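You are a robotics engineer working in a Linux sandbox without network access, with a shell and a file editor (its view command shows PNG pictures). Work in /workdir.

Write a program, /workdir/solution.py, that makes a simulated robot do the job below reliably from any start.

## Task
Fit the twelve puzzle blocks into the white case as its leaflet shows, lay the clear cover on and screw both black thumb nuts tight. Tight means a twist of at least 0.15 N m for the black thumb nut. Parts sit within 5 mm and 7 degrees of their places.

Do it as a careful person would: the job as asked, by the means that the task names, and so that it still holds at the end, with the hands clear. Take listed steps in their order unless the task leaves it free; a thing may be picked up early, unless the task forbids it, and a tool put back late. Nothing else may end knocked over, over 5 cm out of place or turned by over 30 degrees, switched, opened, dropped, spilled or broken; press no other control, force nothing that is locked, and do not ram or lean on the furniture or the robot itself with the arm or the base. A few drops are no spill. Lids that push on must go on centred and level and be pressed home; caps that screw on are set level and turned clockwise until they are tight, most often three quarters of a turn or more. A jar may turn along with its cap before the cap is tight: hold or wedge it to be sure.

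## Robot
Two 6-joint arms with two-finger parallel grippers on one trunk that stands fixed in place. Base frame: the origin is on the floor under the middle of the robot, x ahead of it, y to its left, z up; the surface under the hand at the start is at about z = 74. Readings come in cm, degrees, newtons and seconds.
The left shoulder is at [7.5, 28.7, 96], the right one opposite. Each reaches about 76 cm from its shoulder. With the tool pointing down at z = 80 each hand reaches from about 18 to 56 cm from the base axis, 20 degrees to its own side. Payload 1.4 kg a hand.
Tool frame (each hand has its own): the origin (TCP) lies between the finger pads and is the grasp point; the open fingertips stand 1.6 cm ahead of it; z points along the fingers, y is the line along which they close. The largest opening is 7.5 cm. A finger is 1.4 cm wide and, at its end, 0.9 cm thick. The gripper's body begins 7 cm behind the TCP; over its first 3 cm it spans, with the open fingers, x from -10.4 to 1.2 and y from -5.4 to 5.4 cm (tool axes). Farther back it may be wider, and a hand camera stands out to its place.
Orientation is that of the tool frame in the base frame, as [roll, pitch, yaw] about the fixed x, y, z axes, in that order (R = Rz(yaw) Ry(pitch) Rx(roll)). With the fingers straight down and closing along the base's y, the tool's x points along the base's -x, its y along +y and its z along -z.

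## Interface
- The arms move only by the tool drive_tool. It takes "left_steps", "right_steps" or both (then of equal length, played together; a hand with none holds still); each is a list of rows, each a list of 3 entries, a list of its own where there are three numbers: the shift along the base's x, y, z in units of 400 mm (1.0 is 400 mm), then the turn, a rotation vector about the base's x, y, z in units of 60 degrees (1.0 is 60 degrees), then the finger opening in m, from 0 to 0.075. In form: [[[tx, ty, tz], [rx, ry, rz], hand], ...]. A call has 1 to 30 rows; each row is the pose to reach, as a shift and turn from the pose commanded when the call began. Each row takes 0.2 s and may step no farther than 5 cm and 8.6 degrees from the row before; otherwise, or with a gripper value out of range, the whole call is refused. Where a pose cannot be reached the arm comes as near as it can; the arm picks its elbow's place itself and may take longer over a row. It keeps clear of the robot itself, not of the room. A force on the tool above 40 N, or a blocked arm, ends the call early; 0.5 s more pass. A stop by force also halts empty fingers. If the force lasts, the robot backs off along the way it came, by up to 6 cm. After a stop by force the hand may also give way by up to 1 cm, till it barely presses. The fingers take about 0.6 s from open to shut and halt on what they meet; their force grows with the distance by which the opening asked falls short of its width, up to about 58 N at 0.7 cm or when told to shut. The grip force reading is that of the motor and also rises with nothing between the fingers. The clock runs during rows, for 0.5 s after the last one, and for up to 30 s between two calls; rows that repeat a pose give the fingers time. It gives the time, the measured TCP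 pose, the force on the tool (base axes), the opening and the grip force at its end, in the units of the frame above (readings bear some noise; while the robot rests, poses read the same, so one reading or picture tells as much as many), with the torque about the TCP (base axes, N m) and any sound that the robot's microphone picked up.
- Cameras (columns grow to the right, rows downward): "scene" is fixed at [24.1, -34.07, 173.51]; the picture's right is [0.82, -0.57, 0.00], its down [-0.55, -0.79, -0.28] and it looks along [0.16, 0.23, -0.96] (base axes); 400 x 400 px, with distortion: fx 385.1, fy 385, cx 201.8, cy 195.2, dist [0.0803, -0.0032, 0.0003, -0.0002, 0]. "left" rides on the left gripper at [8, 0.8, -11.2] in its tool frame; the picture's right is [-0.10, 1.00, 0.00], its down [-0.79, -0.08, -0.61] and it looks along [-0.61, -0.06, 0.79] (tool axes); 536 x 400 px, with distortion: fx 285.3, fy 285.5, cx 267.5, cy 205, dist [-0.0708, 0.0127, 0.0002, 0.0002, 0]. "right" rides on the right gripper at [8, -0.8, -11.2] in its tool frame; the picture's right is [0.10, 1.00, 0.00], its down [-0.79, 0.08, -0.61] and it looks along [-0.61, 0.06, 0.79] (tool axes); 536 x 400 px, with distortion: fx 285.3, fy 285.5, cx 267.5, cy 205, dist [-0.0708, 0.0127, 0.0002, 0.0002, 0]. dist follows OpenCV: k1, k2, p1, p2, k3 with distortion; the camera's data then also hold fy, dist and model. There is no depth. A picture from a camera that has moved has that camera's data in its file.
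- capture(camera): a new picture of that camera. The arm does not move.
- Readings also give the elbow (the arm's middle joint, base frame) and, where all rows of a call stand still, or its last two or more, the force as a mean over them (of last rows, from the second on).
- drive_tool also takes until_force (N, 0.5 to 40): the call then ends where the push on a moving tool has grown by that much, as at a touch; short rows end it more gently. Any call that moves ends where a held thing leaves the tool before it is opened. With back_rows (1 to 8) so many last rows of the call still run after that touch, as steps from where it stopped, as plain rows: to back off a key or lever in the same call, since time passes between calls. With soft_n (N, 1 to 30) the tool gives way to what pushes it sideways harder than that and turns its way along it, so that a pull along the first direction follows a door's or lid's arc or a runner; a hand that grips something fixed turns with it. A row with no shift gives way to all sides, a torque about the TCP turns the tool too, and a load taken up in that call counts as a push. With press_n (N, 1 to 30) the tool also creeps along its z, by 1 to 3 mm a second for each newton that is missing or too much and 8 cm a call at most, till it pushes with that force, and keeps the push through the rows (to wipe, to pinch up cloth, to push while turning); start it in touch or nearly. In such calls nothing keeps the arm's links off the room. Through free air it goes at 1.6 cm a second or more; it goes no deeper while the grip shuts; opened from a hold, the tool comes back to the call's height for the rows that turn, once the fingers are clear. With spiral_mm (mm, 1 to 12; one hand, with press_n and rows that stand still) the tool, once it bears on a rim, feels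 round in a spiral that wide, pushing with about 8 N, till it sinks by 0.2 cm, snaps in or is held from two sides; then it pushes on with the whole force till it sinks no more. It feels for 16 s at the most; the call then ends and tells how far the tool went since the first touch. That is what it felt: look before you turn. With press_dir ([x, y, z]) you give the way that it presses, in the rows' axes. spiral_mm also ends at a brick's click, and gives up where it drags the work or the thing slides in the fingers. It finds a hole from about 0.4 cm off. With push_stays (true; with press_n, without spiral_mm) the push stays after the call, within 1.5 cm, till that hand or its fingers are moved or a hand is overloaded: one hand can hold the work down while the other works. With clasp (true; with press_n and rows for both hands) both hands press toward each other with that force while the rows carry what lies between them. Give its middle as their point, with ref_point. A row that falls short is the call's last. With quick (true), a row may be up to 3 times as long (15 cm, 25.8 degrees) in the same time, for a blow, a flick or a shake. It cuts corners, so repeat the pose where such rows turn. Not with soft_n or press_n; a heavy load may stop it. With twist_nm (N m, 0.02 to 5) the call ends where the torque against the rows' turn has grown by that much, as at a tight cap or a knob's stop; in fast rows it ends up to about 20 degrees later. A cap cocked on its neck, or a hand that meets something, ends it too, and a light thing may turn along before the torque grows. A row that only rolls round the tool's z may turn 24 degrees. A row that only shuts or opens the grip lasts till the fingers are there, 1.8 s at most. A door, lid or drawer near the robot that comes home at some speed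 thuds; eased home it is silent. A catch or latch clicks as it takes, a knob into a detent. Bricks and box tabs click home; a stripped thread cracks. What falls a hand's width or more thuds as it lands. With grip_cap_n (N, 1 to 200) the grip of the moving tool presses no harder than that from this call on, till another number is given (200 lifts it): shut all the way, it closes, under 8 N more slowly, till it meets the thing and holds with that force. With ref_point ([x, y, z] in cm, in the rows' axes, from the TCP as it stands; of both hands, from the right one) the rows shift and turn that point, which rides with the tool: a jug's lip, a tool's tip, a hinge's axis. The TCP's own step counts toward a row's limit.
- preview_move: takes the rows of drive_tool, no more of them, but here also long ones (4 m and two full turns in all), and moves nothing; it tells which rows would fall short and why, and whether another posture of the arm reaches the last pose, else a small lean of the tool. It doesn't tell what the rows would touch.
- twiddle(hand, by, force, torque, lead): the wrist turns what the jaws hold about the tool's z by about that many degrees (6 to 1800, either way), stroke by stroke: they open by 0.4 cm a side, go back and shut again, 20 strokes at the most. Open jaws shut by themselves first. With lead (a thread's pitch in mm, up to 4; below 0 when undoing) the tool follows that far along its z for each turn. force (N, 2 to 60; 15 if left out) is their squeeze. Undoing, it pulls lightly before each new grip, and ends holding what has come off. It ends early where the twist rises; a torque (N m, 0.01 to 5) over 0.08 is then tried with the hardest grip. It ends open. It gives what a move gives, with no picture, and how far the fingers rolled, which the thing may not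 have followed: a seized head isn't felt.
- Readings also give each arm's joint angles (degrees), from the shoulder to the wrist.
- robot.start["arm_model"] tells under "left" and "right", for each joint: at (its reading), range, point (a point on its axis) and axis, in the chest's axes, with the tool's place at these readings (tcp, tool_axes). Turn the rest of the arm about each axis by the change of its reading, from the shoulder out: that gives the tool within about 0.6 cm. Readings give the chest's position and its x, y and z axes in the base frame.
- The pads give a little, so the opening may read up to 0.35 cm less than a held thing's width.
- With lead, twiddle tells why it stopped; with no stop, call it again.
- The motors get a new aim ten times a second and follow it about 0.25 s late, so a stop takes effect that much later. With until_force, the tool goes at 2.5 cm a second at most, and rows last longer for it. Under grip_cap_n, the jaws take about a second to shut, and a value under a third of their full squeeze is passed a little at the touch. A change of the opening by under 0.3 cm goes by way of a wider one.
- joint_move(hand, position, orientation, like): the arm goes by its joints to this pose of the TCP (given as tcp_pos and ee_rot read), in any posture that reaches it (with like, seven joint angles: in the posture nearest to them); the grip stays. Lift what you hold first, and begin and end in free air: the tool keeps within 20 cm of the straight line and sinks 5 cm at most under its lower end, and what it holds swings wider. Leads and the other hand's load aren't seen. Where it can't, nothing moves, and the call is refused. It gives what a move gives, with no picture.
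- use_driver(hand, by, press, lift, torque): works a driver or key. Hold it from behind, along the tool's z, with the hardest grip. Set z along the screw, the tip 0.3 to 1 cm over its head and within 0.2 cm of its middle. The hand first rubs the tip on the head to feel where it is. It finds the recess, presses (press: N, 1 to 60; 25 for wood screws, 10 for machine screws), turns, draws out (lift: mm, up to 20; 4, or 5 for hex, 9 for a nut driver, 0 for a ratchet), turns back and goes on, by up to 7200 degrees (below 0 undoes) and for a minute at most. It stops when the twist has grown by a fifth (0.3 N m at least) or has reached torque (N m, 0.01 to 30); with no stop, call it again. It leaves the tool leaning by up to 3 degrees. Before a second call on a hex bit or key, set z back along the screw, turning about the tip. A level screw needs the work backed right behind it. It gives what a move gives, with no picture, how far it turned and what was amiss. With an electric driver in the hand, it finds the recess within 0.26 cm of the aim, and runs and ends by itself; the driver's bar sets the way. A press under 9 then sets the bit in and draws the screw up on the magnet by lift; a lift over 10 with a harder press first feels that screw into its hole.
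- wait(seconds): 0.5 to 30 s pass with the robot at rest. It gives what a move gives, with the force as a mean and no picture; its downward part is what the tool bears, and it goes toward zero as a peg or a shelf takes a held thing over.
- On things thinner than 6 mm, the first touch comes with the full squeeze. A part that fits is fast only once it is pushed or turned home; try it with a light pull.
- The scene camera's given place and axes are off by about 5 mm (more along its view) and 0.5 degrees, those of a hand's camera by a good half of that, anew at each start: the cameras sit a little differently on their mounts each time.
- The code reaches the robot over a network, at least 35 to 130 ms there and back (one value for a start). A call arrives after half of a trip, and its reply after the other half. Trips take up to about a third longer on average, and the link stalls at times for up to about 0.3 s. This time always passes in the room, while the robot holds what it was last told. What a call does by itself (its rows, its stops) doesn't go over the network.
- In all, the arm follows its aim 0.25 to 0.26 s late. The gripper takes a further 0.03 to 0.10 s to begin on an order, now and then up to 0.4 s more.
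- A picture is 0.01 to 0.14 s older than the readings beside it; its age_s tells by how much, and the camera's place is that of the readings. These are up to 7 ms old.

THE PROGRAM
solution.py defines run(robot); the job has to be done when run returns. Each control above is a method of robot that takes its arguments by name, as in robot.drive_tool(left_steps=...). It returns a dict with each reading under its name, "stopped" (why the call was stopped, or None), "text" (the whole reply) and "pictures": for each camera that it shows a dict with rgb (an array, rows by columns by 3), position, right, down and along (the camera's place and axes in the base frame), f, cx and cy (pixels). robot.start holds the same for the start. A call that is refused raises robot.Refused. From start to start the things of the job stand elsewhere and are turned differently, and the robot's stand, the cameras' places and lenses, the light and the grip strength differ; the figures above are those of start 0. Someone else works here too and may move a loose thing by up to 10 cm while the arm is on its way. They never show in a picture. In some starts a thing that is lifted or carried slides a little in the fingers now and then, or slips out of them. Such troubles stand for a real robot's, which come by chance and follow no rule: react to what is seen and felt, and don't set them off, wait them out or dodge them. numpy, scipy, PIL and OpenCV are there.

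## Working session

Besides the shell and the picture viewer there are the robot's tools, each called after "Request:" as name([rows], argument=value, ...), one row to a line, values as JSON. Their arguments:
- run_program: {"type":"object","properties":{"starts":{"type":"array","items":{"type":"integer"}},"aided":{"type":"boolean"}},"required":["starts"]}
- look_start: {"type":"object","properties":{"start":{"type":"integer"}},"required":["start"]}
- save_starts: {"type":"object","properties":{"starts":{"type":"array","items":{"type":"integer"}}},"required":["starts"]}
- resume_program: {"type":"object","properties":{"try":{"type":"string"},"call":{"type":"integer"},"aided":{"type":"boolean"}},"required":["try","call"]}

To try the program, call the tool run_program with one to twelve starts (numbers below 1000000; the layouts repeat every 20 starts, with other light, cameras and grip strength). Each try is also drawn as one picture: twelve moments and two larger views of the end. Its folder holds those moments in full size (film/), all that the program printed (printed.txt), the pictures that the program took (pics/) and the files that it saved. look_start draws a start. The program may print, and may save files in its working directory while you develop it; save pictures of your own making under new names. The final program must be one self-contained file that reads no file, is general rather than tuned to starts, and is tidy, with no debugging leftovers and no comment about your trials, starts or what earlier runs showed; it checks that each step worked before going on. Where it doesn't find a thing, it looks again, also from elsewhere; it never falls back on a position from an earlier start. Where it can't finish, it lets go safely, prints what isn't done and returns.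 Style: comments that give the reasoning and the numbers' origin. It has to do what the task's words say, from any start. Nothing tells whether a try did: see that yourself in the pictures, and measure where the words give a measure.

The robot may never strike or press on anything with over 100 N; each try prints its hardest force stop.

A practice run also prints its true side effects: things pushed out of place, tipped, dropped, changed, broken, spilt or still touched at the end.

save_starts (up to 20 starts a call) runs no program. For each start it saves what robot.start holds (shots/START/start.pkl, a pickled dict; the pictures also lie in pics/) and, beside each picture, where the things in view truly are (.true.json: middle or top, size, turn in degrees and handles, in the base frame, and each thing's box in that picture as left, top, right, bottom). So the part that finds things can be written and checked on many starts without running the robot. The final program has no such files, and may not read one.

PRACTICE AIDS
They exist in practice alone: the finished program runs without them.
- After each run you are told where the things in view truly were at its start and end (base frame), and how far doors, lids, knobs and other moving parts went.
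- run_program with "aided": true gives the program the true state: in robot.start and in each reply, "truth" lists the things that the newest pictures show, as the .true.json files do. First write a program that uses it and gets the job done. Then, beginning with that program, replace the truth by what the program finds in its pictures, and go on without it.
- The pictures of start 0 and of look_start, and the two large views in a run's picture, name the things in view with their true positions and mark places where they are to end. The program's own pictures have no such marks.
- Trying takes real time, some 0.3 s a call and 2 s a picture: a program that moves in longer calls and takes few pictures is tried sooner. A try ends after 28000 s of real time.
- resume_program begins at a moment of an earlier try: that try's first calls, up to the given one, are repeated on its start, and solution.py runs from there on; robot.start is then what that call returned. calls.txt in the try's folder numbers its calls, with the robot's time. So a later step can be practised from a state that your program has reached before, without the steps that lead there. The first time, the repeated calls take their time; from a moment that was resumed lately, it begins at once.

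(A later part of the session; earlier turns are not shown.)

```bash
cd /workdir; cat s/a_geom.py s/b_shapes.py
```

```text
"""Fit twelve puzzle blocks into their case, lay the cover on and screw down two thumb nuts.

The blocks have 1 mm of play, while the arms' readings are off by up to a centimetre and several
degrees. So everything is measured with the hand cameras: the edges of known shapes are fitted to
each picture, and one Kalman filter holds both the poses of the things and the errors of the arms.
Each transfer is planned against a collision model, watched, and checked once it is done.

Units are cm, degrees and newtons; only rotation vectors are in radians. A pose is a 4 x 4 matrix.
"""
import collections
import contextlib
import copy
import functools
import itertools

import cv2
import numpy as np
from scipy.ndimage import gaussian_filter1d

TABLE = 74.0                        # height of the bench, from the robot's description
UP = np.array([0.0, 0.0, 1.0])
DOWN = np.diag([-1.0, 1.0, -1.0])   # the tool with its fingers straight down


# ------------------------------------------------------------------------------------ geometry

def rx(angle):
    c, s = np.cos(np.radians(angle)), np.sin(np.radians(angle))
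    return np.array([[1, 0, 0], [0, c, -s], [0, s, c]])


def ry(angle):
    c, s = np.cos(np.radians(angle)), np.sin(np.radians(angle))
    return np.array([[c, 0, s], [0, 1, 0], [-s, 0, c]])


def rz(angle):
    c, s = np.cos(np.radians(angle)), np.sin(np.radians(angle))
    return np.array([[c, -s, 0], [s, c, 0], [0, 0, 1]])


def pose(rotation, position):
    T = np.eye(4)
    T[:3, :3], T[:3, 3] = rotation, position
    return T


def level(x, y, z, yaw=0.0):
    return pose(rz(yaw), (x, y, z))


def tool_at(x, y, z, yaw=0.0, tilt=0.0):
    """A tool pose whose fingers lean from straight down toward a heading."""
    return pose(rz(yaw) @ ry(-tilt) @ DOWN, (x, y, z))


def inverse(T):
    return pose(T[:3, :3].T, -T[:3, 3] @ T[:3, :3])


def apply(T, points):
    return points @ T[:3, :3].T + T[:3, 3]


def shifted(T, shift):
    return pose(T[:3, :3], T[:3, 3] + shift)


def nudged(T, twist):
    """T shifted by twist[:3] and turned about its own origin by twist[3:], in its parent's axes."""
    return pose(cv2.Rodrigues(np.array(twist[3:], float))[0] @ T[:3, :3], T[:3, 3] + twist[:3])


def gap(A, B):
    """The twist that nudges A onto B."""
    R = B[:3, :3] @ A[:3, :3].T
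    # OpenCV rounds the tiniest turns to nothing; for those the skew part is exact enough.
    turn = (R - R.T)[[2, 0, 1], [1, 2, 0]] / 2 if R.trace() > 2.9999 else cv2.Rodrigues(R)[0].ravel()
    return np.concatenate([B[:3, 3] - A[:3, 3], turn])


def distance(A, B):
    return np.linalg.norm(A[:3, 3] - B[:3, 3])


def angle_between(A, B):
    return np.degrees(np.linalg.norm(gap(A, B)[3:]))


def bearing(vector):
    return np.degrees(np.arctan2(vector[1], vector[0]))


def heading(T):
    return bearing(T[:3, 0])


def lean(T):
    return np.degrees(np.arccos(np.clip(T[2, 2], -1, 1)))


def wrap(angle, period=360):
    return (angle + period / 2) % period - period / 2


def unit(vectors):
    return vectors / (np.linalg.norm(vectors, axis=-1, keepdims=True) + 1e-12)


def grid(*axes):
    return np.stack(np.meshgrid(*axes, indexing='ij'), -1).astype(float)


# ---------------------------------------------------------------------------------- kinematics

# Closed form of the chain in robot.start["arm_model"]. The joints are azimuth, shoulder, elbow,
# wrist pitch, wrist yaw and roll. The TCP lies 4.4 cm off the roll axis.
SHOULDERS = {'left': np.array([6.0, 30.0, 96.0]), 'right': np.array([6.0, -30.0, 96.0])}
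OFFSET, UPPER_ARM, FOREARM, WRIST, ELBOW_BEND = 2.0, 26.4, 25.224, 7.4, 13.76
TCP_FROM_WRIST = np.array([4.4, 0.0, 16.633])
Q_MIN = np.array([-148.0, -88.0, 20.0, -88.0, -88.0, -118.0])
Q_MAX = np.array([148.0, 118.0, 175.0, 88.0, 88.0, 118.0])


def link_angles(q):
    return np.radians([q[1], q[1] + q[2] - ELBOW_BEND, q[1] + q[2] + q[3]])


def joint_points(side, q):
    """Where the elbow, the wrist's pitch joint and its yaw joint are."""
    angles, lengths = link_angles(q), np.array([UPPER_ARM, FOREARM, WRIST])
    out, up = OFFSET + np.cumsum(lengths * np.sin(angles)), np.cumsum(lengths * np.cos(angles))
    azimuth = np.radians(q[0])
    return SHOULDERS[side] + np.c_[out * np.cos(azimuth), out * np.sin(azimuth), up]


def forward(side, q):
    R = rz(q[0]) @ ry(q[1] + q[2] + q[3]) @ rx(q[4]) @ rz(q[5])
    return pose(R, joint_points(side, q)[2] + R @ TCP_FROM_WRIST)


def backward(side, T):
    """Joint angles for a tool pose. Beyond reach the elbow comes out straight, under its limit."""
    wrist = T[:3, 3] - T[:3, :3] @ TCP_FROM_WRIST - SHOULDERS[side]
    azimuth = bearing(wrist)
    M = rz(-azimuth) @ T[:3, :3]
    pitch = np.arctan2(M[0, 2], M[2, 2]) % (2 * np.pi)
    out = np.hypot(*wrist[:2]) - OFFSET - WRIST * np.sin(pitch)
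    up = wrist[2] - WRIST * np.cos(pitch)
    elbow = np.arccos(np.clip((out ** 2 + up ** 2 - UPPER_ARM ** 2 - FOREARM ** 2)
                              / (2 * UPPER_ARM * FOREARM), -1, 1))
    shoulder = np.arctan2(out, up) - np.arctan2(FOREARM * np.sin(elbow),
                                                UPPER_ARM + FOREARM * np.cos(elbow))
    shoulder, elbow, pitch = np.degrees([shoulder, elbow, pitch]) + [0, ELBOW_BEND, 0]
    return np.array([azimuth, shoulder, elbow, pitch - shoulder - elbow,
                     np.degrees(np.arcsin(np.clip(-M[1, 2], -1, 1))), bearing([M[1, 1], M[1, 0]])])


def joint_margin(q):
    return np.minimum(q - Q_MIN, Q_MAX - q).min()


def joint_line(side, start, end):
    """Evenly spaced joint angles, about 3 cm or 6 degrees of the tool apart."""
    poses = [forward(side, q) for q in np.linspace(start, end, 5)]
    n = sum(max(distance(a, b) / 3, angle_between(a, b) / 6) for a, b in zip(poses, poses[1:]))
    # The last steps are shorter, or the soft joints would overshoot.
    n = int(n) + 1
    return [start + (end - start) * k / n for k in [*range(1, n), n - 0.4, n - 0.1, n]]


# -------------------------------------------------------------------------------------- shapes
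# All sizes were measured in hand camera pictures. A shape's origin is the middle of its underside.

RED, YELLOW, GREEN, BLUE, WHITE, BLACK, GLASS, BENCH, HAND = range(9)
TINTS = np.array([[190, 50, 38], [200, 160, 30], [75, 145, 35], [35, 85, 165], [200, 197, 192],
                  [40, 40, 40], [130, 135, 110], [185, 168, 143]], float)

# The leaflet's view from above, far row first, and the order of its steps. The blocks go by their
# usual pentomino letters.
LAYOUT = ['IPPYYYYVVV',
          'IPPXYLLLLV',
          'IPXXXFZZLV',
          'ITWXFFFZUU',
          'ITWWNNFZZU',
          'TTTWWNNNUU']
ORDER = 'IPVYXLZFTUNW'
COLOURS = dict(I=RED, Y=RED, F=RED, U=RED, L=YELLOW, T=YELLOW, N=YELLOW,
               P=GREEN, Z=GREEN, W=GREEN, X=BLUE, V=BLUE)
CELL, BLOCK_HEIGHT = 1.6, 1.8
INSET = 0.075       # a block's edge shows this far inside its cells: half the play, and a bevel
CHAMFER = 0.22      # lead-in round a block's underside
FLOOR, WALL, BOSS, STUD_TOP = 0.54, 1.47, 2.45, 3.9     # heights in the case
STUD_X = 9.8
PLATE, HANDLE_TOP = 0.45, 2.22                           # heights on the cover
NUT_RADIUS, NUT_WIDTH, NUT_HEIGHT = 1.27, 2.55, 1.55


def rectangle(x0, x1, y0, y1):
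    return np.array([[x0, y0], [x1, y0], [x1, y1], [x0, y1]], float)


def circle(radius, n):
    angles = np.arange(n) * 2 * np.pi / n
    return radius * np.c_[np.cos(angles), np.sin(angles)]


def prism_edges(outline, bottom, top, colour, rim_only=False, bevel=0.0):
    """Edges of a prism with an anticlockwise outline (clockwise for a hole), and of a bevel under it.

    An edge is (start, end, the normals of its two faces, the ways across those faces), and a colour.
    """
    edges = []
    points = np.c_[outline, np.zeros(len(outline))]
    for a, b, c in zip(points, np.roll(points, -1, 0), np.roll(points, -2, 0)):
        along, onward = unit(b - a), unit(c - b)
        out = np.cross(along, UP)
        side = (top - bottom) * UP
        edges.append([a + top * UP, b + top * UP, UP, out, -out, -side])
        if not rim_only:
            under, across = (unit(out - UP), -bevel * (out + UP)) if bevel else (-UP, -out)
            edges.append([a + bottom * UP, b + bottom * UP, out, under, side, across])
            if bevel:
                foot = bottom * UP + across
                edges.append([a + foot + bevel * along, b + foot - bevel * along, under, -UP, -across, -out])
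            if onward @ out < 0:
                edges.append([b + bottom * UP, b + top * UP, out, np.cross(onward, UP),
                              -along, onward])
    return [(edge, colour) for edge in edges]


class Shape:
    """Boxes (low and high corner) that hide and hit other things, and edges to fit in pictures."""

    def __init__(self, colour, boxes, edges=(), period=360, is_round=False):
        self.colour, self.period, self.is_round = colour, period, is_round
        self.boxes = np.array(boxes, float)
        self.edges = np.array([edge for edge, _ in edges]).reshape(-1, 6, 3)
        self.edge_colours = np.array([colour for _, colour in edges])
        self.low, self.high = self.boxes[:, 0].min(0), self.boxes[:, 1].max(0)
        self.radius = np.linalg.norm(np.maximum(-self.low, self.high)[:2])
        if is_round:
            self.radius = self.high[0]
            self.hulls = [np.array([[*p, z] for p in circle(box[1, 0], 16) for z in box[:, 2]])
                          for box in self.boxes]
        else:
            self.hulls = [grid(*box.T).reshape(-1, 3) for box in self.boxes]
        self.corners = np.vstack(self.hulls)
        self.stances = [np.eye(4)]      # the ways in which it can lie on the bench

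    def distances(self, points):
        """How far points in the shape's own frame are from it; negative inside."""
        middle, half = self.boxes.mean(1), np.diff(self.boxes, axis=1)[:, 0] / 2
        beyond = np.abs(points[:, None] - middle) - half
        if self.is_round:
            beyond[..., 0] = np.linalg.norm(points[:, None, :2], axis=2) - half[:, 0]
            beyond[..., 1] = -np.inf
        return (np.linalg.norm(np.maximum(beyond, 0), axis=2) + np.minimum(beyond.max(2), 0)).min(1)


class Block(Shape):
    def __init__(self, letter):
        cells = np.array([[column - 4.5, 2.5 - row] for row, line in enumerate(LAYOUT)
                          for column, c in enumerate(line) if c == letter])
        middle = (cells.min(0) + cells.max(0)) / 2
        cells -= middle
        filled = {tuple(cell) for cell in cells}
        self.cells = cells * CELL
        self.home = level(*middle * CELL, FLOOR)        # its place in the case
        self.outline = self.walk_round(filled)
        self.sides = [(np.r_[cell * CELL + (CELL / 2 - 0.05) * out, 0], np.r_[out, 0])
                      for cell in cells for out in np.round(circle(1, 4))
                      if tuple(cell + out) not in filled]
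        spans = [(a, b) for a in cells for b in cells if (a <= b).all()
                 and ((cells >= a) & (cells <= b)).all(1).sum() == np.prod(b - a + 1)]
        largest = [(a, b) for a, b in spans
                   if sum((c <= a).all() and (d >= b).all() for c, d in spans) == 1]
        half = CELL / 2 - INSET
        boxes = [[[*(a * CELL - half), CHAMFER], [*(b * CELL + half), BLOCK_HEIGHT]]
                 for a, b in largest]
        period = (90 if filled == {(-y, x) for x, y in filled} else
                  180 if filled == {(-x, -y) for x, y in filled} else 360)
        colour = COLOURS[letter]
        super().__init__(colour, boxes,
                         prism_edges(self.outline, CHAMFER, BLOCK_HEIGHT, colour, bevel=CHAMFER), period)
        self.stances += self.stances_on_sides()
        # Overturned, a block with a mirror line looks and fits as it did before.
        if letter not in 'ITUVWX':
            self.stances.append(pose(rx(180), BLOCK_HEIGHT * UP))

    def stances_on_sides(self):
        """It can stand on those edges of its hull that have its weight low over them."""
        hull = cv2.convexHull(np.float32(self.outline))[:, 0]
        weight = np.r_[self.cells.mean(0), BLOCK_HEIGHT / 2]
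        for a, b in zip(hull, np.roll(hull, -1, 0)):
            R = rx(90) @ rz(-bearing(b - a))
            along, _, height = R @ (weight - [*a, 0])
            if 0 < along < np.linalg.norm(b - a) and height < 3:
                yield pose(R, height * UP - R @ weight)

    @staticmethod
    def walk_round(filled):
        ways = {}
        for x, y in filled:
            for dx, dy in (1, 0), (0, 1), (-1, 0), (0, -1):
                if (x + dx, y + dy) not in filled:
                    ways[x + (dx + dy) / 2, y + (dy - dx) / 2] = np.array([-dy, dx])
        point, last, outline = np.array(min(ways)), np.array([0, -1]), []
        for _ in ways:
            way = ways[tuple(point)]
            if (way != last).any():
                inward = np.array([-way[1] - last[1], way[0] + last[0]])
                outline.append(point * CELL + INSET * inward)
            point, last = point + way, way
        return np.array(outline)


def places_for(block):
    """The poses in the case at which a block fills its cells."""
    return [block.home @ level(0, 0, 0, yaw) for yaw in range(0, 360, block.period)]


def case_shape():
    x, y, inner_x, inner_y, bevel = 10.99, 5.55, 8.06, 4.89, 0.17
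    boxes = [[[-x, -y, 0], [x, y, FLOOR]]]
    edges = (prism_edges(rectangle(-x, x, -y, y), 0, WALL, WHITE, True)
             + prism_edges(rectangle(-inner_x, inner_x, -inner_y, inner_y)[::-1], 0, WALL - bevel,
                           WHITE, True))
    for s in -1, 1:
        boxes += [np.sort(np.array(box) * [s, s, 1], axis=0) for box in (
            [[-x, inner_y, 0], [x, y, WALL - bevel]], [[-x, inner_y + 2 * bevel, 0], [x, y, WALL]],
            [[inner_x, -y, 0], [x, y, WALL - bevel]], [[9.11, -3.97, 0], [10.77, 3.97, BOSS]],
            [[STUD_X - 0.3, -0.3, 0], [STUD_X + 0.3, 0.3, STUD_TOP]])]
        edges += prism_edges(s * rectangle(9.11, 10.77, -3.97, 3.97), 0, BOSS, WHITE, True)
    return Shape(WHITE, boxes, edges, 180)


BLOCKS = {letter: Block(letter) for letter in ORDER}
CASE = case_shape()
HANDLE_X, HANDLE_Y = 2.16, 0.67
# The cover's boxes hold only its handle, since the clear plate hides nothing.
COVER = Shape(BLACK, [[[-HANDLE_X, -HANDLE_Y, PLATE], [HANDLE_X, HANDLE_Y, HANDLE_TOP]]],
              prism_edges(rectangle(-HANDLE_X, HANDLE_X, -HANDLE_Y, HANDLE_Y), PLATE, HANDLE_TOP,
                          BLACK)
              + prism_edges(rectangle(-11, 11, -5.4, 5.4), 0.07, PLATE, GLASS), 180)
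COVER_PLATE = Shape(GLASS, [[[-11, -5.4, 0], [11, 5.4, PLATE]]])
NUT_DISC = 0.56     # the knurled disc stands on a narrower hub
NUT = Shape(BLACK, [[[-NUT_RADIUS, -NUT_RADIUS, NUT_DISC], [NUT_RADIUS, NUT_RADIUS, NUT_HEIGHT]]],
            prism_edges(circle(NUT_RADIUS, 24), NUT_DISC, NUT_HEIGHT, BLACK)
            + prism_edges(circle(0.32, 10)[::-1], 0, NUT_HEIGHT, BLACK, True), is_round=True)


def surface_points(shape):
    """Points along the edges of a shape, no more than 5 mm apart."""
    return np.vstack([np.linspace(a, b, int(np.linalg.norm(b - a) / 0.5) + 1, endpoint=False)
                      for a, b in shape.edges[:, :2]])


@functools.cache
def footprint(shape):
    """Points under 1 cm apart all over a shape's underside."""
    boxes = (COVER_PLATE if shape is COVER else shape).boxes
    return np.vstack([grid(*[np.linspace(a, b, int(b - a) + 2) for a, b in box.T[:2]], [0]).reshape(-1, 3)
                      for box in boxes])


# The leaflet is 42 cm wide and leans back by 18 degrees. It is given in that leaning frame, from
# the middle of its foot. Its left and right edges are taken to run on to the wall.
LEAFLET_LEAN = 18
LEAFLET = Shape(WHITE, [[[0, -21, 0], [14, 21, 36]]])
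# The bench's frame has its origin level with that foot, 35.5 cm left of the yellow tape: midway
# between the tape and the bench's left edge. The next job's leaflet and parts lie beyond the tape.
TAPE_Y = -35.5
NEXT_LEAFLET = Shape(WHITE, [[[1, -90, 0], [14, -38.5, 45]]])
ROOM = Shape(BENCH, [[[16, -99, 0], [30, 99, 99]], [[-45, 47, -9], [30, 60, 99]],    # wall, rack
                     [[-35, -99, 0], [16, -38.3, 1.8]], [[-35, -99, 0], [16, -44, 8]]])

# Cross sections of a finger from its tip up: tool z, x from, x to, thickness.
TIP = 1.6
FINGER = np.array([[TIP, -0.49, 0.57, 0.27], [0.54, -1.52, 0.57, 0.47], [-1.12, -2.61, 0.57, 0.75],
                   [-4.06, -4.54, 0.6, 1.97], [-5.2, -5.4, 0.6, 2.4], [-7.0, -6.7, 0.8, 2.4]])
PALM = np.array([[-9.0, -4.8, -11.0], [0.7, 4.8, -6.3]])


def finger_sections(opening):
    """Corners of the sections in the tool frame, by finger, section and corner."""
    return np.array([[[[x, s * (opening / 2 + y), z] for x in (x0, x1) for y in (0, thickness)]
                      for z, x0, x1, thickness in FINGER] for s in (-1, 1)])
```

```bash
cd /workdir; cat s/c_vision.py
```

```text
# -------------------------------------------------------------------------------------- vision

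class View:
    """One picture of a hand camera, with each pixel sorted by its colour."""

    def __init__(self, picture, arm):
        self.arm, self.opening = arm, arm.opening
        self.rgb = picture['rgb']
        self.size = np.array(self.rgb.shape[1::-1])
        self.focal = np.array([picture['f'], picture['fy']])
        self.centre = np.array([picture['cx'], picture['cy']])
        self.lens = np.array(picture['dist'], float)
        self.q = backward(arm.side, read_camera(picture) @ inverse(arm.told_mount))
        # The limits of saturation are those of a pixel that is half paint and half bench; the bench
        # itself stays under 0.4 and yellowish, whatever the colour cast.
        hue, saturation, value = cv2.split(cv2.cvtColor(self.smooth() / 255, cv2.COLOR_RGB2HSV))
        hue = (hue + 30) % 360 - 30
        self.label = np.where(value < 0.3, BLACK, BENCH).astype(np.uint8)
        for colour, (low, high, least) in enumerate([(-15, 20, 0.52), (30, 62, 0.52),
                                                     (76, 130, 0.44), (195, 240, 0.33)]):
            self.label[(hue > low) & (hue < high) & (saturation > least)
                       & (saturation * value > 0.09)] = colour
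        self.tints = TINTS.copy()
        for colour in range(4):
            core = cv2.erode(np.uint8(self.label == colour), np.ones((5, 5))) > 0
            if core.sum() > 100:
                self.tints[colour] = np.median(self.rgb[core], 0)

    def smooth(self):
        return cv2.GaussianBlur(self.rgb.astype(np.float32), (0, 0), 0.7)

    def project(self, points):
        """Pixels of points in the camera's frame, with OpenCV's model of distortion."""
        x = points[..., :2] / np.maximum(points[..., 2:], 1e-3)
        squares = np.minimum(x * x, 2.5)        # the polynomial folds back far outside the picture
        r = squares.sum(-1, keepdims=True)
        k = self.lens
        return (x * (1 + k[0] * r + k[1] * r * r) + 2 * x[..., :1] * x[..., 1:] * k[2:4]
                + (r + 2 * squares) * k[[3, 2]]) * self.focal + self.centre

    def rays(self, pixels):
        rays = np.c_[(pixels - self.centre) / self.focal, np.ones(len(pixels))]
        for _ in range(4):
            rays[:, :2] += (pixels - self.project(rays)) / self.focal
        return rays

    def gradients(self, points, normals):
        """How many pixels along the normals the points move for each cm in the camera's frame."""
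        pixels = self.project(points)
        return np.stack([((self.project(points + step) - pixels) * normals).sum(1) / 1e-3
                         for step in np.eye(3) * 1e-3], 1)

    def labels_at(self, pixels):
        return sample(self.label, pixels, cv2.INTER_NEAREST, HAND)

    def silhouette(self, hulls, grow=0):
        """Mask of convex sets of points in the camera's frame."""
        mask = np.zeros(self.label.shape, np.uint8)
        for hull in hulls:
            if hull[:, 2].min() > 1:
                fill_hull(mask, self.project(hull).clip(-2000, 2000))
        return cv2.dilate(mask, np.ones((2 * grow + 1, 2 * grow + 1))) > 0

    def cover(self, likeness, shape, T):
        """The sum of a likeness over the silhouette of a shape at a pose in the camera's frame."""
        return likeness[self.silhouette([apply(T, hull) for hull in shape.hulls])].sum()

    def hide_hand(self):
        sections = finger_sections(self.opening)
        hulls = [finger[i:i + 2].reshape(-1, 3) for finger in sections
                 for i in range(len(FINGER) - 1)] + [grid(*PALM.T).reshape(-1, 3)]
        to_camera = inverse(self.arm.mount)
        self.label[self.silhouette([apply(to_camera, hull) for hull in hulls], 2)] = HAND

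    def blueness(self):
        rgb = self.smooth() + 1
        return np.log(rgb[..., 2] / rgb[..., 0])

    def likeness(self, colour):
        """Image of how well each pixel suits a colour: 1 yes, -1 no, 0 hidden by the hand."""
        suits = self.label == colour
        if colour > BLUE:
            value, bluer = self.smooth().max(2), self.blueness() - self.arm.bench_blueness
            bench = value[(self.label == BENCH) & (np.abs(bluer) < 0.05)]
            value /= np.percentile(bench, 70) if len(bench) > 2000 else 170
            # White is some 15 % bluer than the beige bench; the floor is too, but far darker.
            # Gloss lifts black to at most half the brightness of the bench.
            suits = (self.label > BLUE) & ((bluer > 0.08) & (value > 0.75) if colour == WHITE
                                           else value < 0.55)
        return np.where(self.label == HAND, 0, np.where(suits, 1, -1)).astype(np.float32)


def read_camera(picture):
    u, _, vt = np.linalg.svd(np.c_[picture['right'], picture['down'], picture['along']])
    return pose(u @ vt, picture['position'])


def sample(image, pixels, mode=cv2.INTER_LINEAR, outside=0):
    pixels = pixels.astype(np.float32).clip(-1e4, 1e4)
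    return cv2.remap(image, pixels[..., 0], pixels[..., 1], mode, borderValue=outside)


def fill_hull(mask, points):
    hull = cv2.convexHull(np.round(points * 8).astype(np.int32))
    cv2.fillConvexPoly(mask, hull, 1, shift=3)


def cast(bodies, rays):
    """Depth and number of the body that each ray hits. A body is a shape and its camera pose."""
    depth, which = np.full(len(rays), np.inf), np.full(len(rays), -1)
    for i, (shape, T) in enumerate(bodies):
        origin, ways = -T[:3, 3] @ T[:3, :3], rays @ T[:3, :3] + 1e-12
        a, b = (shape.low - origin) / ways, (shape.high - origin) / ways
        near = np.nonzero(np.minimum(a, b).max(1) <= np.maximum(a, b).min(1))[0]
        ways = ways[near]
        for low, high in shape.boxes:
            a, b = (low - origin) / ways, (high - origin) / ways
            enter, leave = np.minimum(a, b), np.maximum(a, b)
            if shape.is_round:
                squared = (ways[:, :2] ** 2).sum(1)
                middle = -ways[:, :2] @ origin[:2] / squared
                chord = middle ** 2 - (origin[:2] @ origin[:2] - high[0] ** 2) / squared
                half = np.sign(chord) * np.sqrt(np.abs(chord))
                enter[:, 0], leave[:, 0] = middle - half, middle + half
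            enter = enter.max(1)
            hit = (enter <= leave.min(1)) & (enter > 0) & (enter < depth[near])
            depth[near[hit]], which[near[hit]] = enter[hit], i
    return depth, which


class Edges:
    """Points every 4 pixels along the visible edges of some bodies, and where the picture has them.

    Each point has its body's number, its place in the camera's frame, a normal in the picture that
    points into its face, the offset along it at which an edge was found, and a weight (0: none).
    """

    def __init__(self, view, bodies, screens, up, reach):
        self.view = view
        self.lay_out(bodies, screens, up)
        self.offset = self.weight = self.telling = None
        if len(self.body):
            self.measure(reach)

    def lay_out(self, bodies, screens, up):
        view = self.view
        body = np.concatenate([np.full(len(s.edges), i) for i, (s, _) in enumerate(bodies)])
        colour = np.concatenate([s.edge_colours for s, _ in bodies])
        curved = np.array([s.is_round for s, _ in bodies])[body]
        edges = np.vstack([s.edges @ T[:3, :3].T + np.outer([1, 1, 0, 0, 0, 0], T[:3, 3])
                           for s, T in bodies])
        # An edge with one face in view is an outline. With two it is a crease, which shows only
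        # where one of them faces up into the light and the other does not. Overhangs are too dark.
        upward = edges[:, 2:4] @ up
        faces = (np.einsum('nfi,ni->nf', edges[:, 2:4], edges[:, 0]) < 0) & (upward > -0.5)
        crease = faces.all(1)
        second = np.where(crease, upward[:, 1] > upward[:, 0], faces[:, 1])
        inward = np.where(second[:, None], edges[:, 5], edges[:, 4])
        usable = faces.any(1) & (edges[:, :2, 2].max(1) > 4)
        usable &= ~crease | (np.abs(upward[:, 0] - upward[:, 1]) > 0.5) & (colour != GLASS)
        start, span = edges[:, 0], edges[:, 1] - edges[:, 0]
        middle = start + span / 2
        length = 10 * np.linalg.norm(view.project(middle + span / 10) - view.project(middle), axis=1)
        length = np.clip(length, 1e-3, 400)
        end = np.where(curved, 0, 2.5)          # corners are blurred, so they are left out
        count = np.where(usable, np.ceil((length - 2 * end - 1) / 4), 0).clip(0).astype(int)
        e = np.repeat(np.arange(len(edges)), count)
        k = np.arange(len(e)) - np.repeat(np.cumsum(count) - count, count)
        share = (end[e] + (k + 0.5) / count[e] * (length - 2 * end)[e]) / length[e]
        place = start[e] + span[e] * share[:, None]
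        pixel = view.project(place)
        inside = (place[:, 2] > 4) & (pixel > 4).all(1) & (pixel < view.size - 5).all(1)
        e, place, pixel = e[inside], place[inside], pixel[inside]
        self.body = body[e]
        if not len(e):
            return
        normal = unit(view.project(place + 0.01 * unit(span[e])) - pixel)[:, ::-1] * [-1, 1]
        breadth = 100 * ((view.project(place + 0.01 * inward[e]) - pixel) * normal).sum(1)
        normal *= np.sign(breadth + 1e-12)[:, None]
        beside = pixel[:, None] + np.array([0, 2.5, -2.5])[:, None] * normal[:, None]
        rays = view.rays(beside.reshape(-1, 2))
        rays[::3] = place / place[:, 2:]
        depth, which = (a.reshape(-1, 3) for a in cast(bodies + screens, rays))
        own = which == self.body[:, None]
        clear = depth > place[:, 2:] - 0.03
        keep = clear[:, 0] & (clear | own).all(1) & (own[:, 2] | ~crease[e])
        keep &= (view.labels_at(beside) != HAND).all(1)
        keep &= (np.abs(breadth) > 4) | (colour[e] == GLASS)        # or it blurs into the next edge
        behind = np.array([s.colour for s, _ in bodies + screens] + [BENCH])[which[:, 2]]
        # The clear plate shows only against the bench, and a colour against itself only as a lit
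        # face against a shaded one.
        keep &= (colour[e] != GLASS) | (which[:, 1:] < 0).all(1)
        keep &= (colour[e] != behind) | (np.where(second, upward[:, 1], upward[:, 0])[e] > 0.7)
        self.body, self.place, self.pixel, self.normal, self.colour, self.behind = (
            a[keep] for a in (self.body, place, pixel, normal, colour[e], behind))

    def measure(self, reach):
        view, colour, behind = self.view, self.colour, self.behind
        steps = np.arange(-reach - 3, reach + 3.01, 0.5)
        line = self.pixel[:, None] + steps[None, :, None] * self.normal[:, None]
        across = self.normal[:, None, ::-1] * [-1, 1]
        rgb = view.rgb.astype(np.float32)
        profile = sum(sample(rgb, line + k * across) for k in (-1.2, 0, 1.2)) / 3
        # Each edge is sought in a mix of the channels that rises toward its face. For paint that
        # is the part of its colour which the background lacks, so shadows make no edge.
        tint, other = view.tints[colour], unit(view.tints[behind])
        mix = tint - (tint * other).sum(1, keepdims=True) * other
        mix[colour == WHITE] = np.where((behind == BLUE)[colour == WHITE, None], [1, 0, 0], UP)
        mix[colour == BLACK] = -1
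        mix[colour == GLASS] = [-1, 0.9, 0]
        alike = (colour == behind) & (colour != WHITE)
        mix[alike] = tint[alike]
        rise = 2 * gaussian_filter1d(np.einsum('nsc,nc->ns', profile, unit(mix)), 1.2, order=1)
        k = np.arange(5, len(steps) - 5)
        labels, value = view.labels_at(line), profile.max(2)
        inner, outer = labels[:, k + 5], labels[:, k - 5]
        colour, behind, alike = colour[:, None], behind[:, None], alike[:, None]
        fits = np.select(
            [colour <= BLUE, colour == WHITE, colour == GLASS],
            [(inner == colour) & ((outer == colour) == alike),
             (inner == BENCH) & ((outer > BLUE) | (behind <= BLUE)),
             (inner == BENCH) & (outer == BENCH)],
            (inner > BLUE) & np.where(alike, value[:, k + 5] < 120,
                                      value[:, k + 5] < 0.7 * value[:, k - 5]))
        peak = (rise[:, k] >= rise[:, k - 1]) & (rise[:, k] > rise[:, k + 1]) & (rise[:, k] > 2.5)
        score = np.where(peak & fits & (inner != HAND) & (outer != HAND),
                         np.sqrt(np.abs(rise[:, k])) * np.exp(-0.5 * (steps[k] / reach) ** 2), 0)
        rows, best = np.arange(len(score)), k[score.argmax(1)]
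        self.offset = steps[best] + 0.5 * vertex(*(rise[rows, best + i] for i in (-1, 0, 1)))
        self.weight = (score.max(1) > 0) * np.clip(rise[rows, best] / 8, 0, 1)
        # A point that is not found speaks against its body, unless it cannot be expected to show:
        # a crease, the clear plate, or black on black.
        middle = len(steps) // 2
        self.telling = ~alike[:, 0] & ((self.weight > 0) | (self.colour != GLASS) & (
            (self.colour != BLACK) | (value[:, middle - 8:middle + 8].max(1) > 90)))


def vertex(before, at, after):
    """Where the parabola through three samples peaks, in steps from the middle one."""
    return 0.5 * np.clip((before - after) / np.minimum(before - 2 * at + after, -1e-6), -1, 1)


def fit_mount(views, told):
    """The camera's true pose on the gripper, from the outline of the empty fingers.

    It is told some 3 mm off, which would go straight into every grasp.
    """
    chain = np.array([[-3.88, 0, -3.06], [-1.52, 0, 0.54], [-0.49, 0, TIP], [0.57, 0, TIP],
                      [0.57, 0.27, TIP], [0.57, 0.75, -1.12], [0.6, 1.97, -4.06]])
    outline = np.vstack([np.hstack([a + (b - a) * (np.arange(n)[:, None] + 0.5) / n,
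                                    np.tile(b - a, (n, 1))])
                         for a, b, n in zip(chain, chain[1:], (10, 3, 2, 1, 10, 10))])

    def outline_in(view, mount):
        points = np.vstack([(outline[:, :3] + [0, view.opening / 2, 0]) * [1, s, 1] for s in (1, -1)])
        ways = np.vstack([outline[:, 3:] * [s, 1, s] for s in (1, -1)])
        points, ways = apply(inverse(mount), points), ways @ mount[:3, :3]
        pixels = view.project(points)
        return points, pixels, unit(view.project(points + 0.01 * ways) - pixels)[:, ::-1] * [-1, 1]

    shifts = grid(*[np.arange(-1.05, 1.06, 0.15)] * 3).reshape(-1, 3)
    score = -0.02 * len(views) * (shifts ** 2).sum(1)
    for view in views:
        points, _, normals = outline_in(view, told)
        pixels = view.project(points - (shifts @ told[:3, :3])[:, None])
        dark = np.float32(view.label == BLACK)
        score += (sample(dark, pixels + 2.5 * normals) - sample(dark, pixels - 2.5 * normals)).mean(1)
    # Unknowns: the mount's twist, and how far blur makes dark things look thinner (pixels).
    x = np.r_[shifts[score.argmax()], np.zeros(4)]
    prior = np.diag(np.array([0.3, 0.3, 0.3, 0.005, 0.005, 0.005, 0.3]) ** -2.0)
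    for reach in 6, 4, 3, 2, 2:
        mount, H, b = nudged(told, x[:6]), prior.copy(), -prior @ x
        for view in views:
            points, pixels, normals = outline_in(view, mount)
            steps = np.arange(-reach - 3, reach + 3.01, 0.5)
            value = sample(np.float32(view.rgb.max(2)),
                           pixels[:, None] + steps[None, :, None] * normals[:, None])
            fall = -2 * gaussian_filter1d(value, 1.0, order=1)
            rows, best = np.arange(len(fall)), 6 + fall[:, 6:-6].argmax(1)
            offset = steps[best] + 0.5 * vertex(*(fall[rows, best + i] for i in (-1, 0, 1))) - x[6]
            weight = ((fall[rows, best] > 12) & (value[rows, best + 5] < 80)) \
                / (1 + (offset / (0.3 * reach)) ** 2)
            g = view.gradients(points, normals) @ mount[:3, :3].T
            J = np.c_[-g, -np.cross(points @ mount[:3, :3].T, g), np.ones(len(g))]
            H, b = H + J.T @ (weight[:, None] * J), b + J.T @ (weight * offset)
        x = x + np.linalg.solve(H, b)
    return nudged(told, x[:6])


def find_bench(views, case):
    """The frames of the leaflet and of the bench, from the white paper and the yellow tape."""
    slope = ry(LEAFLET_LEAN)[:, 2]

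    def contrast(mask_of, inside, outside):
        total = 0
        for view in views:
            to_camera = inverse(view.arm.true_pose(view.q, view.arm.errors) @ view.arm.mount)
            mask = np.float32(np.where(view.label == HAND, np.nan, mask_of(view)))
            a, b = (sample(mask, view.project(apply(to_camera, np.hstack(points))), outside=np.nan)
                    for points in (inside, outside))
            total = total + np.nansum(a - b, 1)
        return total

    def white(view):
        return view.blueness() > view.arm.bench_blueness + 0.07

    xs, ys = case[0, 3] + np.arange(16, 33, 0.2), case[1, 3] + np.arange(-14, 14, 0.2)
    foot = grid(xs, case[1, 3] + np.arange(-14, 15), [TABLE])[:, :, 0]
    x = xs[contrast(white, [foot + (0.5 + d) * slope for d in (0.4, 1, 2)],
                    [foot - [d, 0, 0] for d in (0.4, 1, 2)]).argmax()]
    middle = grid([x], ys, [TABLE])[0] + np.arange(1, 16, 0.5)[:, None] * slope
    y = ys[contrast(white, [middle + [0, d, 0] for d in (20, 20.6, -20, -20.6)],
                    [middle + [0, d, 0] for d in (22, 21.4, -22, -21.4)]).argmax()]
    ys = y + np.arange(-8, 8, 0.2)
    tape = grid(x + np.arange(-32, 8, 0.5), ys + TAPE_Y, [TABLE])[:, :, 0].swapaxes(0, 1)
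    middle = ys[contrast(lambda view: view.label == YELLOW, [tape + [0, d, 0] for d in (0.3, -0.3)],
                         [tape + [0, d, 0] for d in (1.3, -1.3)]).argmax()]
    return level(x, y, TABLE), level(x, middle, TABLE)


def match(view, camera, likeness, shapes, middle, reach, pixel_size, stance=None):
    """The best (score up to 1, shape, pose) for some shapes lying flat within reach of middle.

    Given a stance, they are tried in that instead, and through half a turn only.

    The picture is laid onto the plane of the shapes' tops and compared with their silhouettes:
    the inside has to have the colour, and a band of 3 pixels round it should not.
    """
    eye, plane = camera[:3, 3], middle[2] + min(shapes[0].high[2], BLOCK_HEIGHT)
    half = int((max(shape.radius for shape in shapes) + 2.5) / pixel_size)
    slack = int(reach / pixel_size)
    axis = np.arange(-half - slack, half + slack + 1) * pixel_size
    points = grid(middle[0] + axis, middle[1] + axis, [plane])[:, :, 0]
    patch = sample(likeness, view.project(apply(inverse(camera), points)))
    band = cv2.getStructuringElement(cv2.MORPH_ELLIPSE, (7, 7))

    def place(shape, yaw):
        T = level(*middle, yaw) if stance is None else level(*middle, yaw) @ stance
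        mask = np.zeros((2 * half + 1,) * 2, np.uint8)
        for hull in shape.hulls:
            rays = apply(T, hull) - eye
            spots = eye + rays * (plane - eye[2]) / rays[:, 2:] - middle
            fill_hull(mask, spots[:, 1::-1] / pixel_size + half)
        template = np.float32(1.5 * mask - 0.5 * cv2.dilate(mask, band))
        scores = cv2.matchTemplate(patch, template / np.abs(template).sum(), cv2.TM_CCORR)
        _, score, _, (j, i) = cv2.minMaxLoc(scores)
        return score, shape, shifted(T, [(i - slack) * pixel_size, (j - slack) * pixel_size, 0])

    def turned(shape):
        if shape.is_round:
            return place(shape, 0)
        step = 6 if shape is CASE else 18
        yaw = max(range(0, shape.period if stance is None else 180, step),
                  key=lambda yaw: place(shape, yaw)[0])
        return max((place(shape, yaw + step * k / 4) for k in range(-2, 3)), key=lambda hit: hit[0])

    return max(map(turned, shapes), key=lambda hit: hit[0])


def climb(score, best, steps, tries):
    """The vector near a first one that has the best score: a random search in shrinking steps."""
    random, top = np.random.default_rng(0), score(best)
    for scale in np.geomspace(1.5, 0.05, tries):
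        guess = best + scale * random.normal(0, steps)
        found = score(guess)
        if found > top:
            top, best = found, guess
    return best


def blobs(view, camera, mask, height, whole_only):
    """Middles (on the plane at that height) and areas in cm^2 of the patches in a mask."""
    count, numbers, stats, middles = cv2.connectedComponentsWithStats(np.uint8(mask))
    rim = cv2.dilate(np.uint8(view.label == HAND), np.ones((3, 3)), borderValue=1) > 0
    cut = set(numbers[rim].tolist()) if whole_only else ()
    for number, area, pixel in zip(range(count), stats[:, cv2.CC_STAT_AREA], middles):
        if number and area > 40 and number not in cut:
            ray = camera[:3, :3] @ view.rays(pixel[None])[0]
            # Flatter than 22 degrees, the sides of a thing hide too much of its outline.
            if unit(ray)[2] < -0.37:
                depth = (height - camera[2, 3]) / ray[2]
                yield camera[:3, 3] + depth * ray, area * (depth / view.focal[0]) ** 2 / -ray[2]
```

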